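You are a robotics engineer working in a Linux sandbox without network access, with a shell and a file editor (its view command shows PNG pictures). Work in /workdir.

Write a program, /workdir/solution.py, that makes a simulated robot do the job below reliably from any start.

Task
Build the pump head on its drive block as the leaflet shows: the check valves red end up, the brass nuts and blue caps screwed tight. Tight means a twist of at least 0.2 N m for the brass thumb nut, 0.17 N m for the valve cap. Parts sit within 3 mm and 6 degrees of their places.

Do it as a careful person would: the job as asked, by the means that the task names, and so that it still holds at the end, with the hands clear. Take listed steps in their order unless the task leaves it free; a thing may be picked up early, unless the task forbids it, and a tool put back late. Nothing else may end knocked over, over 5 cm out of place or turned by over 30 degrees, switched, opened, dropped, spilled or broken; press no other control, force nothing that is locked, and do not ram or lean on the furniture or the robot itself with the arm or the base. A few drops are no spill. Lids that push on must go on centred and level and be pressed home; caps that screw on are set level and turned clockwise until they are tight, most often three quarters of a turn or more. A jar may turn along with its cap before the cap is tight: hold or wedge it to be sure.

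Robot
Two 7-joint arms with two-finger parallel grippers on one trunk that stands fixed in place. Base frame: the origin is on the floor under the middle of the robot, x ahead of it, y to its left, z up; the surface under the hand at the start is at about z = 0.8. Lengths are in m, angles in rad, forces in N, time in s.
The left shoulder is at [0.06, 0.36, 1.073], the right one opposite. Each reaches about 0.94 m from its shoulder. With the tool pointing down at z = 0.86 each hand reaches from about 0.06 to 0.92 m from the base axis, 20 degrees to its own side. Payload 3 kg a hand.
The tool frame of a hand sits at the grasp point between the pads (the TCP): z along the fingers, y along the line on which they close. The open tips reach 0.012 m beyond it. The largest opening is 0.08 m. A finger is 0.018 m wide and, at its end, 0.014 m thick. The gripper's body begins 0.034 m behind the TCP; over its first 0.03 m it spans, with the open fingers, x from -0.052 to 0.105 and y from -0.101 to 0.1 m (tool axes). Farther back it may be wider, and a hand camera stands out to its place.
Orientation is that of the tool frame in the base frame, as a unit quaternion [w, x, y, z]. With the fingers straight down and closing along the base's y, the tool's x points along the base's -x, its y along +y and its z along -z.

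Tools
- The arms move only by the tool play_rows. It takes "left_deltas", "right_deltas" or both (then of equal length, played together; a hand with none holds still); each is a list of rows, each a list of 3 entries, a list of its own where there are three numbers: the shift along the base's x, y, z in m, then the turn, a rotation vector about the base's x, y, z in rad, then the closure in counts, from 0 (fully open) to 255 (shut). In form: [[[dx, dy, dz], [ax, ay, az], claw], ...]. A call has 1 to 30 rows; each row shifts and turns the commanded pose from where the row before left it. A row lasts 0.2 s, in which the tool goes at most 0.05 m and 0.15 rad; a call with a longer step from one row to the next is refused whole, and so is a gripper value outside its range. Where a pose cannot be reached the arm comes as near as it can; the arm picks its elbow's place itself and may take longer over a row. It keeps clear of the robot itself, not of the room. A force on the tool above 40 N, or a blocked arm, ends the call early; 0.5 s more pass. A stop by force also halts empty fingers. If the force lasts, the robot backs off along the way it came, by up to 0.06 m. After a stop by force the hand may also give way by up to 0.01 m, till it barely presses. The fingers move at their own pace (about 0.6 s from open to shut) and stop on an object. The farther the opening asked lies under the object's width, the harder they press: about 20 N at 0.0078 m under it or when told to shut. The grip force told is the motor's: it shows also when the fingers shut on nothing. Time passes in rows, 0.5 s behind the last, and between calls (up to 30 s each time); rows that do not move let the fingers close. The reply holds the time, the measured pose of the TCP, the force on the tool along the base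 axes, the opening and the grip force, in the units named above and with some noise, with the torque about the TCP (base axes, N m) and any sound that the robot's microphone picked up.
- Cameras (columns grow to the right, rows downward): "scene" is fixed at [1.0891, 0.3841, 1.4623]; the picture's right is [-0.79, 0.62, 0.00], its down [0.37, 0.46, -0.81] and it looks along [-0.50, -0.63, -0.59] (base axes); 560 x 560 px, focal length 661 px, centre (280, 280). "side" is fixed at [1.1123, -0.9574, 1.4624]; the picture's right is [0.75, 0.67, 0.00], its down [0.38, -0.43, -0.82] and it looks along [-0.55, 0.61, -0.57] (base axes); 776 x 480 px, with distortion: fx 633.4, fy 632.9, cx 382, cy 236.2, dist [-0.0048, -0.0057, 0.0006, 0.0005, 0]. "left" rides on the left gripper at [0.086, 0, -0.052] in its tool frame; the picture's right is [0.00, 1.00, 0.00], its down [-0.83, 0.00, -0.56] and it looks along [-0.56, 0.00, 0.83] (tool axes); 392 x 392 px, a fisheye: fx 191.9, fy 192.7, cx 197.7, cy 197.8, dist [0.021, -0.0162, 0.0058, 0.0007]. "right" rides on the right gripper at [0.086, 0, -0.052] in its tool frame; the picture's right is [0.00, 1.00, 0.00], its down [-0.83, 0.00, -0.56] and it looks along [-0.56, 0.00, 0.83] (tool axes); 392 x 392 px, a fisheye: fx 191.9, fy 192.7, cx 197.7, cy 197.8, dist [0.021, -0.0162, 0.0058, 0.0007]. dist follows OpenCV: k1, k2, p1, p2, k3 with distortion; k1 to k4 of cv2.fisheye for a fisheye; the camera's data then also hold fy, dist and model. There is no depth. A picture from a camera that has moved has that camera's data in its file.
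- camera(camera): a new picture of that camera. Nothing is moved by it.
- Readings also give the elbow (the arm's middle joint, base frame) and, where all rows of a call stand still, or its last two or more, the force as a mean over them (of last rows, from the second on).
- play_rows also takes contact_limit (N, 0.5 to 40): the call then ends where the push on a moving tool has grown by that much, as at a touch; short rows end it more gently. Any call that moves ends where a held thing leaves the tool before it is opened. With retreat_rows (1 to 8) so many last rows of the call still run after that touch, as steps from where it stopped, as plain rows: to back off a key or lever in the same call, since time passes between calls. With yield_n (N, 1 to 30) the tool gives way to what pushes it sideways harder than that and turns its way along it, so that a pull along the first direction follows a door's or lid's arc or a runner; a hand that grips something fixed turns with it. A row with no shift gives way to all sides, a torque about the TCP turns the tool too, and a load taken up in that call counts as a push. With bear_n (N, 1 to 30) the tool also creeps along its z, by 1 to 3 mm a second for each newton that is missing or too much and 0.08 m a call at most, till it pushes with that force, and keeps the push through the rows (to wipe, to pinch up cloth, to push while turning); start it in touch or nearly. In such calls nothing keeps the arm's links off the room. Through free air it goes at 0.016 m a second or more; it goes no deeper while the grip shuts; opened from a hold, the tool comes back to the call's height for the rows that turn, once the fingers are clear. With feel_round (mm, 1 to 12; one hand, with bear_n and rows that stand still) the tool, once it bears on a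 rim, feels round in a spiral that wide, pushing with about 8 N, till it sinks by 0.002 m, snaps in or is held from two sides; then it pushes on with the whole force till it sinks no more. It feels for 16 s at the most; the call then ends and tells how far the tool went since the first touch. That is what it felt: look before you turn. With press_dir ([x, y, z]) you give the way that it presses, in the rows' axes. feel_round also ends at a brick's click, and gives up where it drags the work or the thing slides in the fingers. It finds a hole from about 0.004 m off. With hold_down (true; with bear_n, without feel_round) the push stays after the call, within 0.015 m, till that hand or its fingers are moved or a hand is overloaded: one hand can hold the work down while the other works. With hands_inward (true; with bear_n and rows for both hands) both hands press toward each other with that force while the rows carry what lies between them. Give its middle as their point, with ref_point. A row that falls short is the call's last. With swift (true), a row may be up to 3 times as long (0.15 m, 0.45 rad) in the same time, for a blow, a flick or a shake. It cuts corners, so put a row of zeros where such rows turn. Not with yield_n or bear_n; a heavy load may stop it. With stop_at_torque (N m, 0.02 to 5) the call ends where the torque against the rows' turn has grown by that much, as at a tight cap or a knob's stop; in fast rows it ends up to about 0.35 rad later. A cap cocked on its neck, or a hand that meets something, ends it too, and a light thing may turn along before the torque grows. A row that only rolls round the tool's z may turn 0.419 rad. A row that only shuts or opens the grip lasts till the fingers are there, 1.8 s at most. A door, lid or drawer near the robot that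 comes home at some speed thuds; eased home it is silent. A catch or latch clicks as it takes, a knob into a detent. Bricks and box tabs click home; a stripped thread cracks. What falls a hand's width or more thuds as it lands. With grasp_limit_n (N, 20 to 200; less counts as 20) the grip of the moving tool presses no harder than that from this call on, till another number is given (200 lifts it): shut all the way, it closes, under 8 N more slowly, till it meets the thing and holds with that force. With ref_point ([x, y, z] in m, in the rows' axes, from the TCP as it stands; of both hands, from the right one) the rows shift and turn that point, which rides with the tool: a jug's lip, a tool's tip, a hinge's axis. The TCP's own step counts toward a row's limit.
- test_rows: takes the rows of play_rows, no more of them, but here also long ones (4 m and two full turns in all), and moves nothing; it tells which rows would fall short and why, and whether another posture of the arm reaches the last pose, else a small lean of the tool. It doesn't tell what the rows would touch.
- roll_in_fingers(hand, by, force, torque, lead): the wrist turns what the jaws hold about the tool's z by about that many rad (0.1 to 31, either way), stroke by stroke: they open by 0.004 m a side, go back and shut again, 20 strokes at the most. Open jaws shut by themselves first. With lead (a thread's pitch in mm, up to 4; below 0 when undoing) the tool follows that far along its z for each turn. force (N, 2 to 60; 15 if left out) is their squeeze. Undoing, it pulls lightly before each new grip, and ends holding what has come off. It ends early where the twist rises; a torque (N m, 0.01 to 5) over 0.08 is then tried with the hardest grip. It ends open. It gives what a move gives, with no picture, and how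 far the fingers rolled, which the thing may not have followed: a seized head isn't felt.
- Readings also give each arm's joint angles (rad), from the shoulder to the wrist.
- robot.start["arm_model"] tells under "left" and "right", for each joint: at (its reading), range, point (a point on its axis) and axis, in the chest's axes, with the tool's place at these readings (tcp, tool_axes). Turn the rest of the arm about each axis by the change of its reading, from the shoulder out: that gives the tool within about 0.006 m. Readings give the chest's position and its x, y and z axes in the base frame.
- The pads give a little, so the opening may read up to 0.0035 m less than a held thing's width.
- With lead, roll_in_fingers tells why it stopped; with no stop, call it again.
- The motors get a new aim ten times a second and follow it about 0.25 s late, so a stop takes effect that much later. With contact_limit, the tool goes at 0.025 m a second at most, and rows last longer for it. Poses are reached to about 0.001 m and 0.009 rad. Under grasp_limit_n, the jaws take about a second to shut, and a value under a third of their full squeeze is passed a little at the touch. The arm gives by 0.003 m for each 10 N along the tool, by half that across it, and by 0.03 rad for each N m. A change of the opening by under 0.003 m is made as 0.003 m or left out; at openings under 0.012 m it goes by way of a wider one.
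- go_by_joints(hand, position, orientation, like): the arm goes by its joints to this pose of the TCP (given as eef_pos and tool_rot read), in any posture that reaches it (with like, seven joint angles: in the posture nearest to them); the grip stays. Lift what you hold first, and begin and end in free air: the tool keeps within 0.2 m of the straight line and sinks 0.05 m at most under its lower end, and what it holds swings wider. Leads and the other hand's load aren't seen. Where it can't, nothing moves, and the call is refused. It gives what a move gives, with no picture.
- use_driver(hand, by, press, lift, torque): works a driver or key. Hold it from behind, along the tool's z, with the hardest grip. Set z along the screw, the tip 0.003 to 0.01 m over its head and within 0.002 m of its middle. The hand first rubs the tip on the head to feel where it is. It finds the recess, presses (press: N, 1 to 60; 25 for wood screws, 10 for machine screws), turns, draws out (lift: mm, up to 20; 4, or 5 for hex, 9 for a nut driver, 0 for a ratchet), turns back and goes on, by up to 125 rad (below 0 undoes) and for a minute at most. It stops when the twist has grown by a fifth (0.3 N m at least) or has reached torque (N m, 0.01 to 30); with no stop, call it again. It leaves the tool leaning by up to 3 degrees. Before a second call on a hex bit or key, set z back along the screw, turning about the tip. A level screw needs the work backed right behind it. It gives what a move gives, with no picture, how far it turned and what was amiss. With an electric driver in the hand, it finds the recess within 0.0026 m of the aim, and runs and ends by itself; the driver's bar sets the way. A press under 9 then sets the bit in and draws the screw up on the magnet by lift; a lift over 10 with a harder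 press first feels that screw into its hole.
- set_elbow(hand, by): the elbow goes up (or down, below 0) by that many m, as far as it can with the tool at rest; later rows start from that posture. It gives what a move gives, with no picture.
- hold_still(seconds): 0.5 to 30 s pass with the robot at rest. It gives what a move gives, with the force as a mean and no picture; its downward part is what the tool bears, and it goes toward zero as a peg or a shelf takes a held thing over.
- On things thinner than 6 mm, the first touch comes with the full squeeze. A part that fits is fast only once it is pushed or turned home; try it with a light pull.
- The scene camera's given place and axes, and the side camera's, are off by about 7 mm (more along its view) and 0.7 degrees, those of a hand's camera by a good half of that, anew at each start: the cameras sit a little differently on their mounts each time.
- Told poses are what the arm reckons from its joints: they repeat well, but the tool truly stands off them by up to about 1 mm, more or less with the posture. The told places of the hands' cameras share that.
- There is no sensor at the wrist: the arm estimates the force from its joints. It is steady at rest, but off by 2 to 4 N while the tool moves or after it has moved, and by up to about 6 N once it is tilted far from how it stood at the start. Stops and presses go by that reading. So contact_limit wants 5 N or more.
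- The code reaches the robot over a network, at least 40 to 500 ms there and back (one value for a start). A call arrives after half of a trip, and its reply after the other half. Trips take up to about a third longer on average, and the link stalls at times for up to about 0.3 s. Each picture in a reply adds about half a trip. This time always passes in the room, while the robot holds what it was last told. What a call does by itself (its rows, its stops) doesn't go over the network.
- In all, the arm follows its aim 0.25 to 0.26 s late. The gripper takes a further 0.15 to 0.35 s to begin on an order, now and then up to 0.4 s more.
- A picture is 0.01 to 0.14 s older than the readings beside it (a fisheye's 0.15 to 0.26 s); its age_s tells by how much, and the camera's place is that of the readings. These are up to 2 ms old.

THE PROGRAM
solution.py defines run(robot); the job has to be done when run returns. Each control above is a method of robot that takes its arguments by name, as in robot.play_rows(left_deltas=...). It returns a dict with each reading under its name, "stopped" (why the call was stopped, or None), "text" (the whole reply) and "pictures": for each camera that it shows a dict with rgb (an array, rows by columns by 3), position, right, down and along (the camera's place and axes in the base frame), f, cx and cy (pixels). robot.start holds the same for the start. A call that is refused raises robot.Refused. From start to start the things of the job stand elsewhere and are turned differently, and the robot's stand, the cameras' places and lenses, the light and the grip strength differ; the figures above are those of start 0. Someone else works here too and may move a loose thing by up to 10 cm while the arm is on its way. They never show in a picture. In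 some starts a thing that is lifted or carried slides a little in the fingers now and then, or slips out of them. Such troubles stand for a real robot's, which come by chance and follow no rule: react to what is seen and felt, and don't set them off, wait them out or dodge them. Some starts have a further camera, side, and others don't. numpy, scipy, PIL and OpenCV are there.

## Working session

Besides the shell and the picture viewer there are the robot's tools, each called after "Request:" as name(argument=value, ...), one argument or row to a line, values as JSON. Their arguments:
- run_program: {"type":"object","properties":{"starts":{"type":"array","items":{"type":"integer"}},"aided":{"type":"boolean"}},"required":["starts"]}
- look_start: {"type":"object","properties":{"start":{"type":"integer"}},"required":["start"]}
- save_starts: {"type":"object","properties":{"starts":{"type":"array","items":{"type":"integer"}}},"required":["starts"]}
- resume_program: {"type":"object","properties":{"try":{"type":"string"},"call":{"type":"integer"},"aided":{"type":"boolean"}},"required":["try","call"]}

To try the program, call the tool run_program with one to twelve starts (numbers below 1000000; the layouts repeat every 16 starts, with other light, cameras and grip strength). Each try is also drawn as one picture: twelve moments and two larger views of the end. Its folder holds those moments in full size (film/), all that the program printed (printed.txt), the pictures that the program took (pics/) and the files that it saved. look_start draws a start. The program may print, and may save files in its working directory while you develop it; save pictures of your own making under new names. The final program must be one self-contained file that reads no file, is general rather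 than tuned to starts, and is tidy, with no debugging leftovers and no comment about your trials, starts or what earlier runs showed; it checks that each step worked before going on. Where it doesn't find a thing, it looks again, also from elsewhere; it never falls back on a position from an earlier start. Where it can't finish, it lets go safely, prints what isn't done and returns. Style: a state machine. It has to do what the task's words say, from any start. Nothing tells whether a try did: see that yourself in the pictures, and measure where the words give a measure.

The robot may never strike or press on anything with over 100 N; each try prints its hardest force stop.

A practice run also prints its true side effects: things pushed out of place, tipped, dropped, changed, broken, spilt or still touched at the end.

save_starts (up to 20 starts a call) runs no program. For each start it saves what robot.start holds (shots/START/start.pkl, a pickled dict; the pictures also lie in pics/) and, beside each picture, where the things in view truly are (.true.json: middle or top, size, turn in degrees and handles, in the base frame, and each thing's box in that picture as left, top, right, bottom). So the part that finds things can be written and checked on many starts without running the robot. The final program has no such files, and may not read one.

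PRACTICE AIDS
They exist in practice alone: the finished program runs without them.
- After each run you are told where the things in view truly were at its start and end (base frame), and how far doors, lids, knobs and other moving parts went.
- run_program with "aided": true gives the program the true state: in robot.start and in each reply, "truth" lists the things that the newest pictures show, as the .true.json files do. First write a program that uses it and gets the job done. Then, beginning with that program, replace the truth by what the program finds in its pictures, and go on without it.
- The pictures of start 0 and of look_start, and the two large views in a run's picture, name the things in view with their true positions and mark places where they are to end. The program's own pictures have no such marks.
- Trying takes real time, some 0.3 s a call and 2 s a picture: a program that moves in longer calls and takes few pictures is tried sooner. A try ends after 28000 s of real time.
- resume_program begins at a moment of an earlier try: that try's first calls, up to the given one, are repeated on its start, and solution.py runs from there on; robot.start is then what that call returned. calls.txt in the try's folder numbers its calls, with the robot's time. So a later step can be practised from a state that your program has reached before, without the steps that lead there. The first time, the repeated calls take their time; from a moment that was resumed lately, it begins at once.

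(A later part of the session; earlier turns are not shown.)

View /workdir/runs/053_start201/film.png

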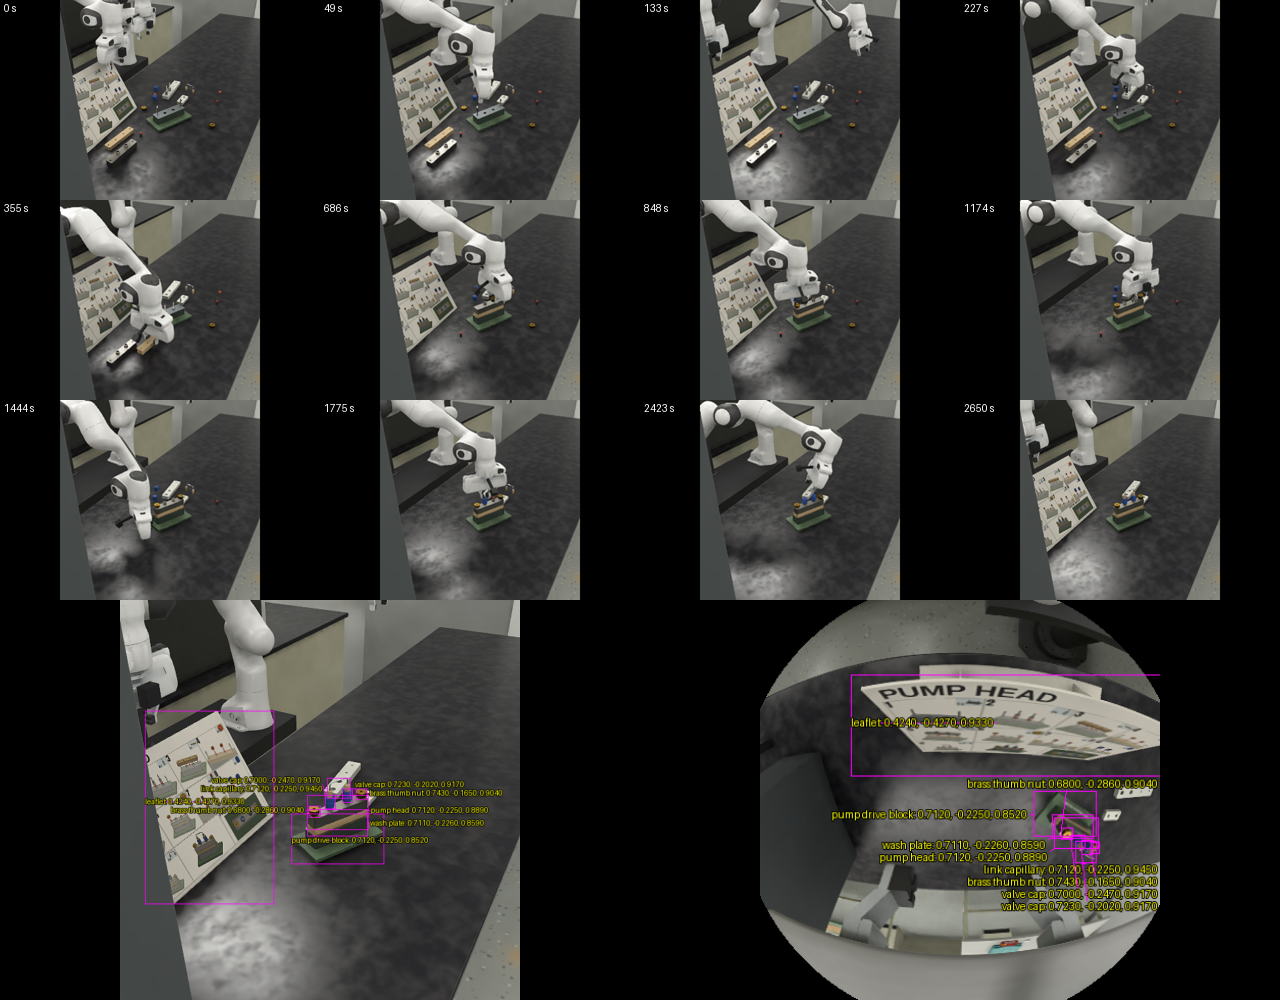

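View /workdir/runs/053_start202/film.png

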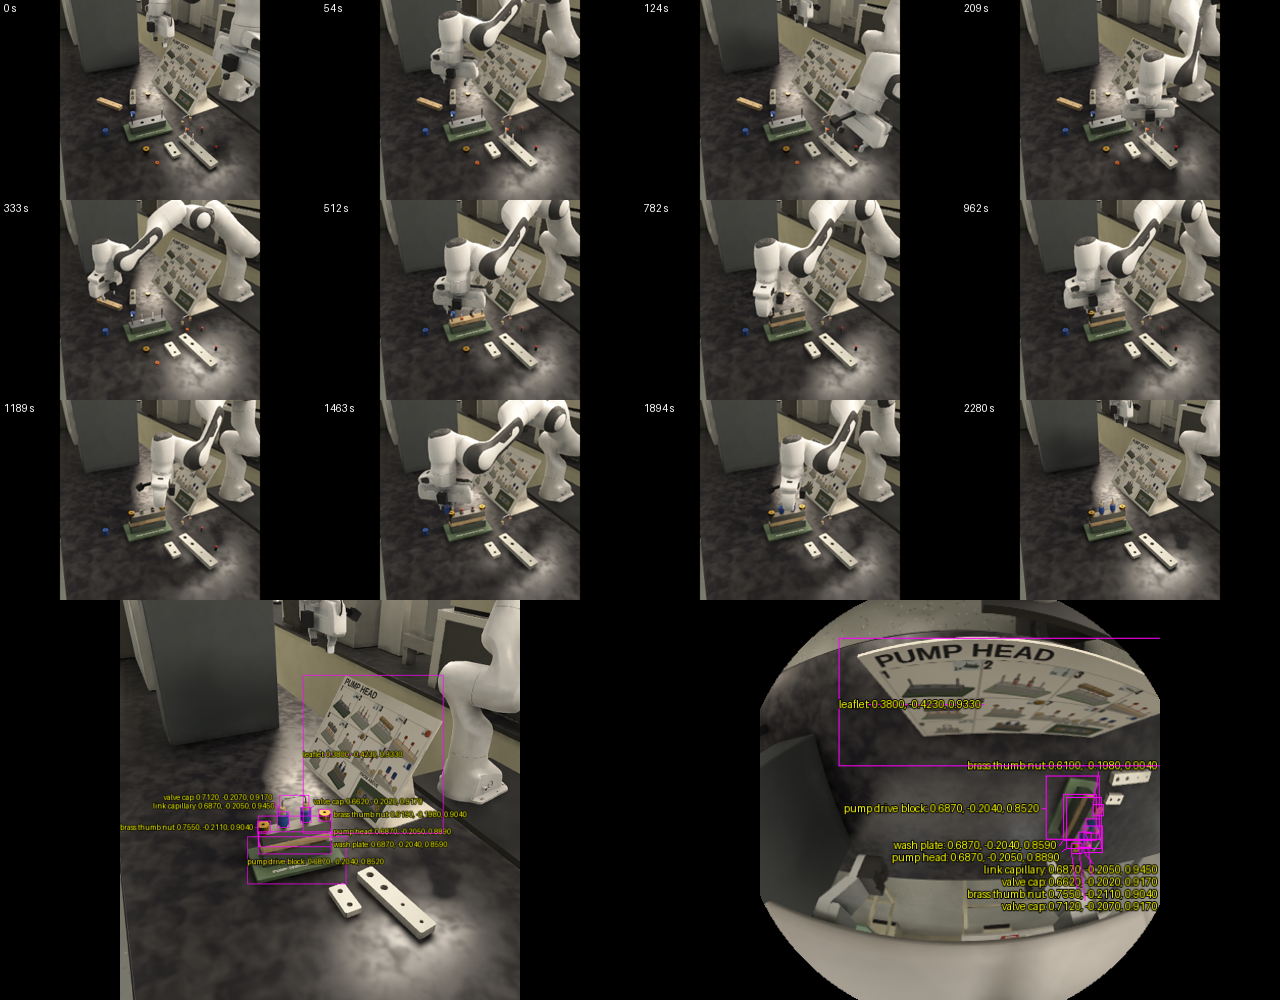

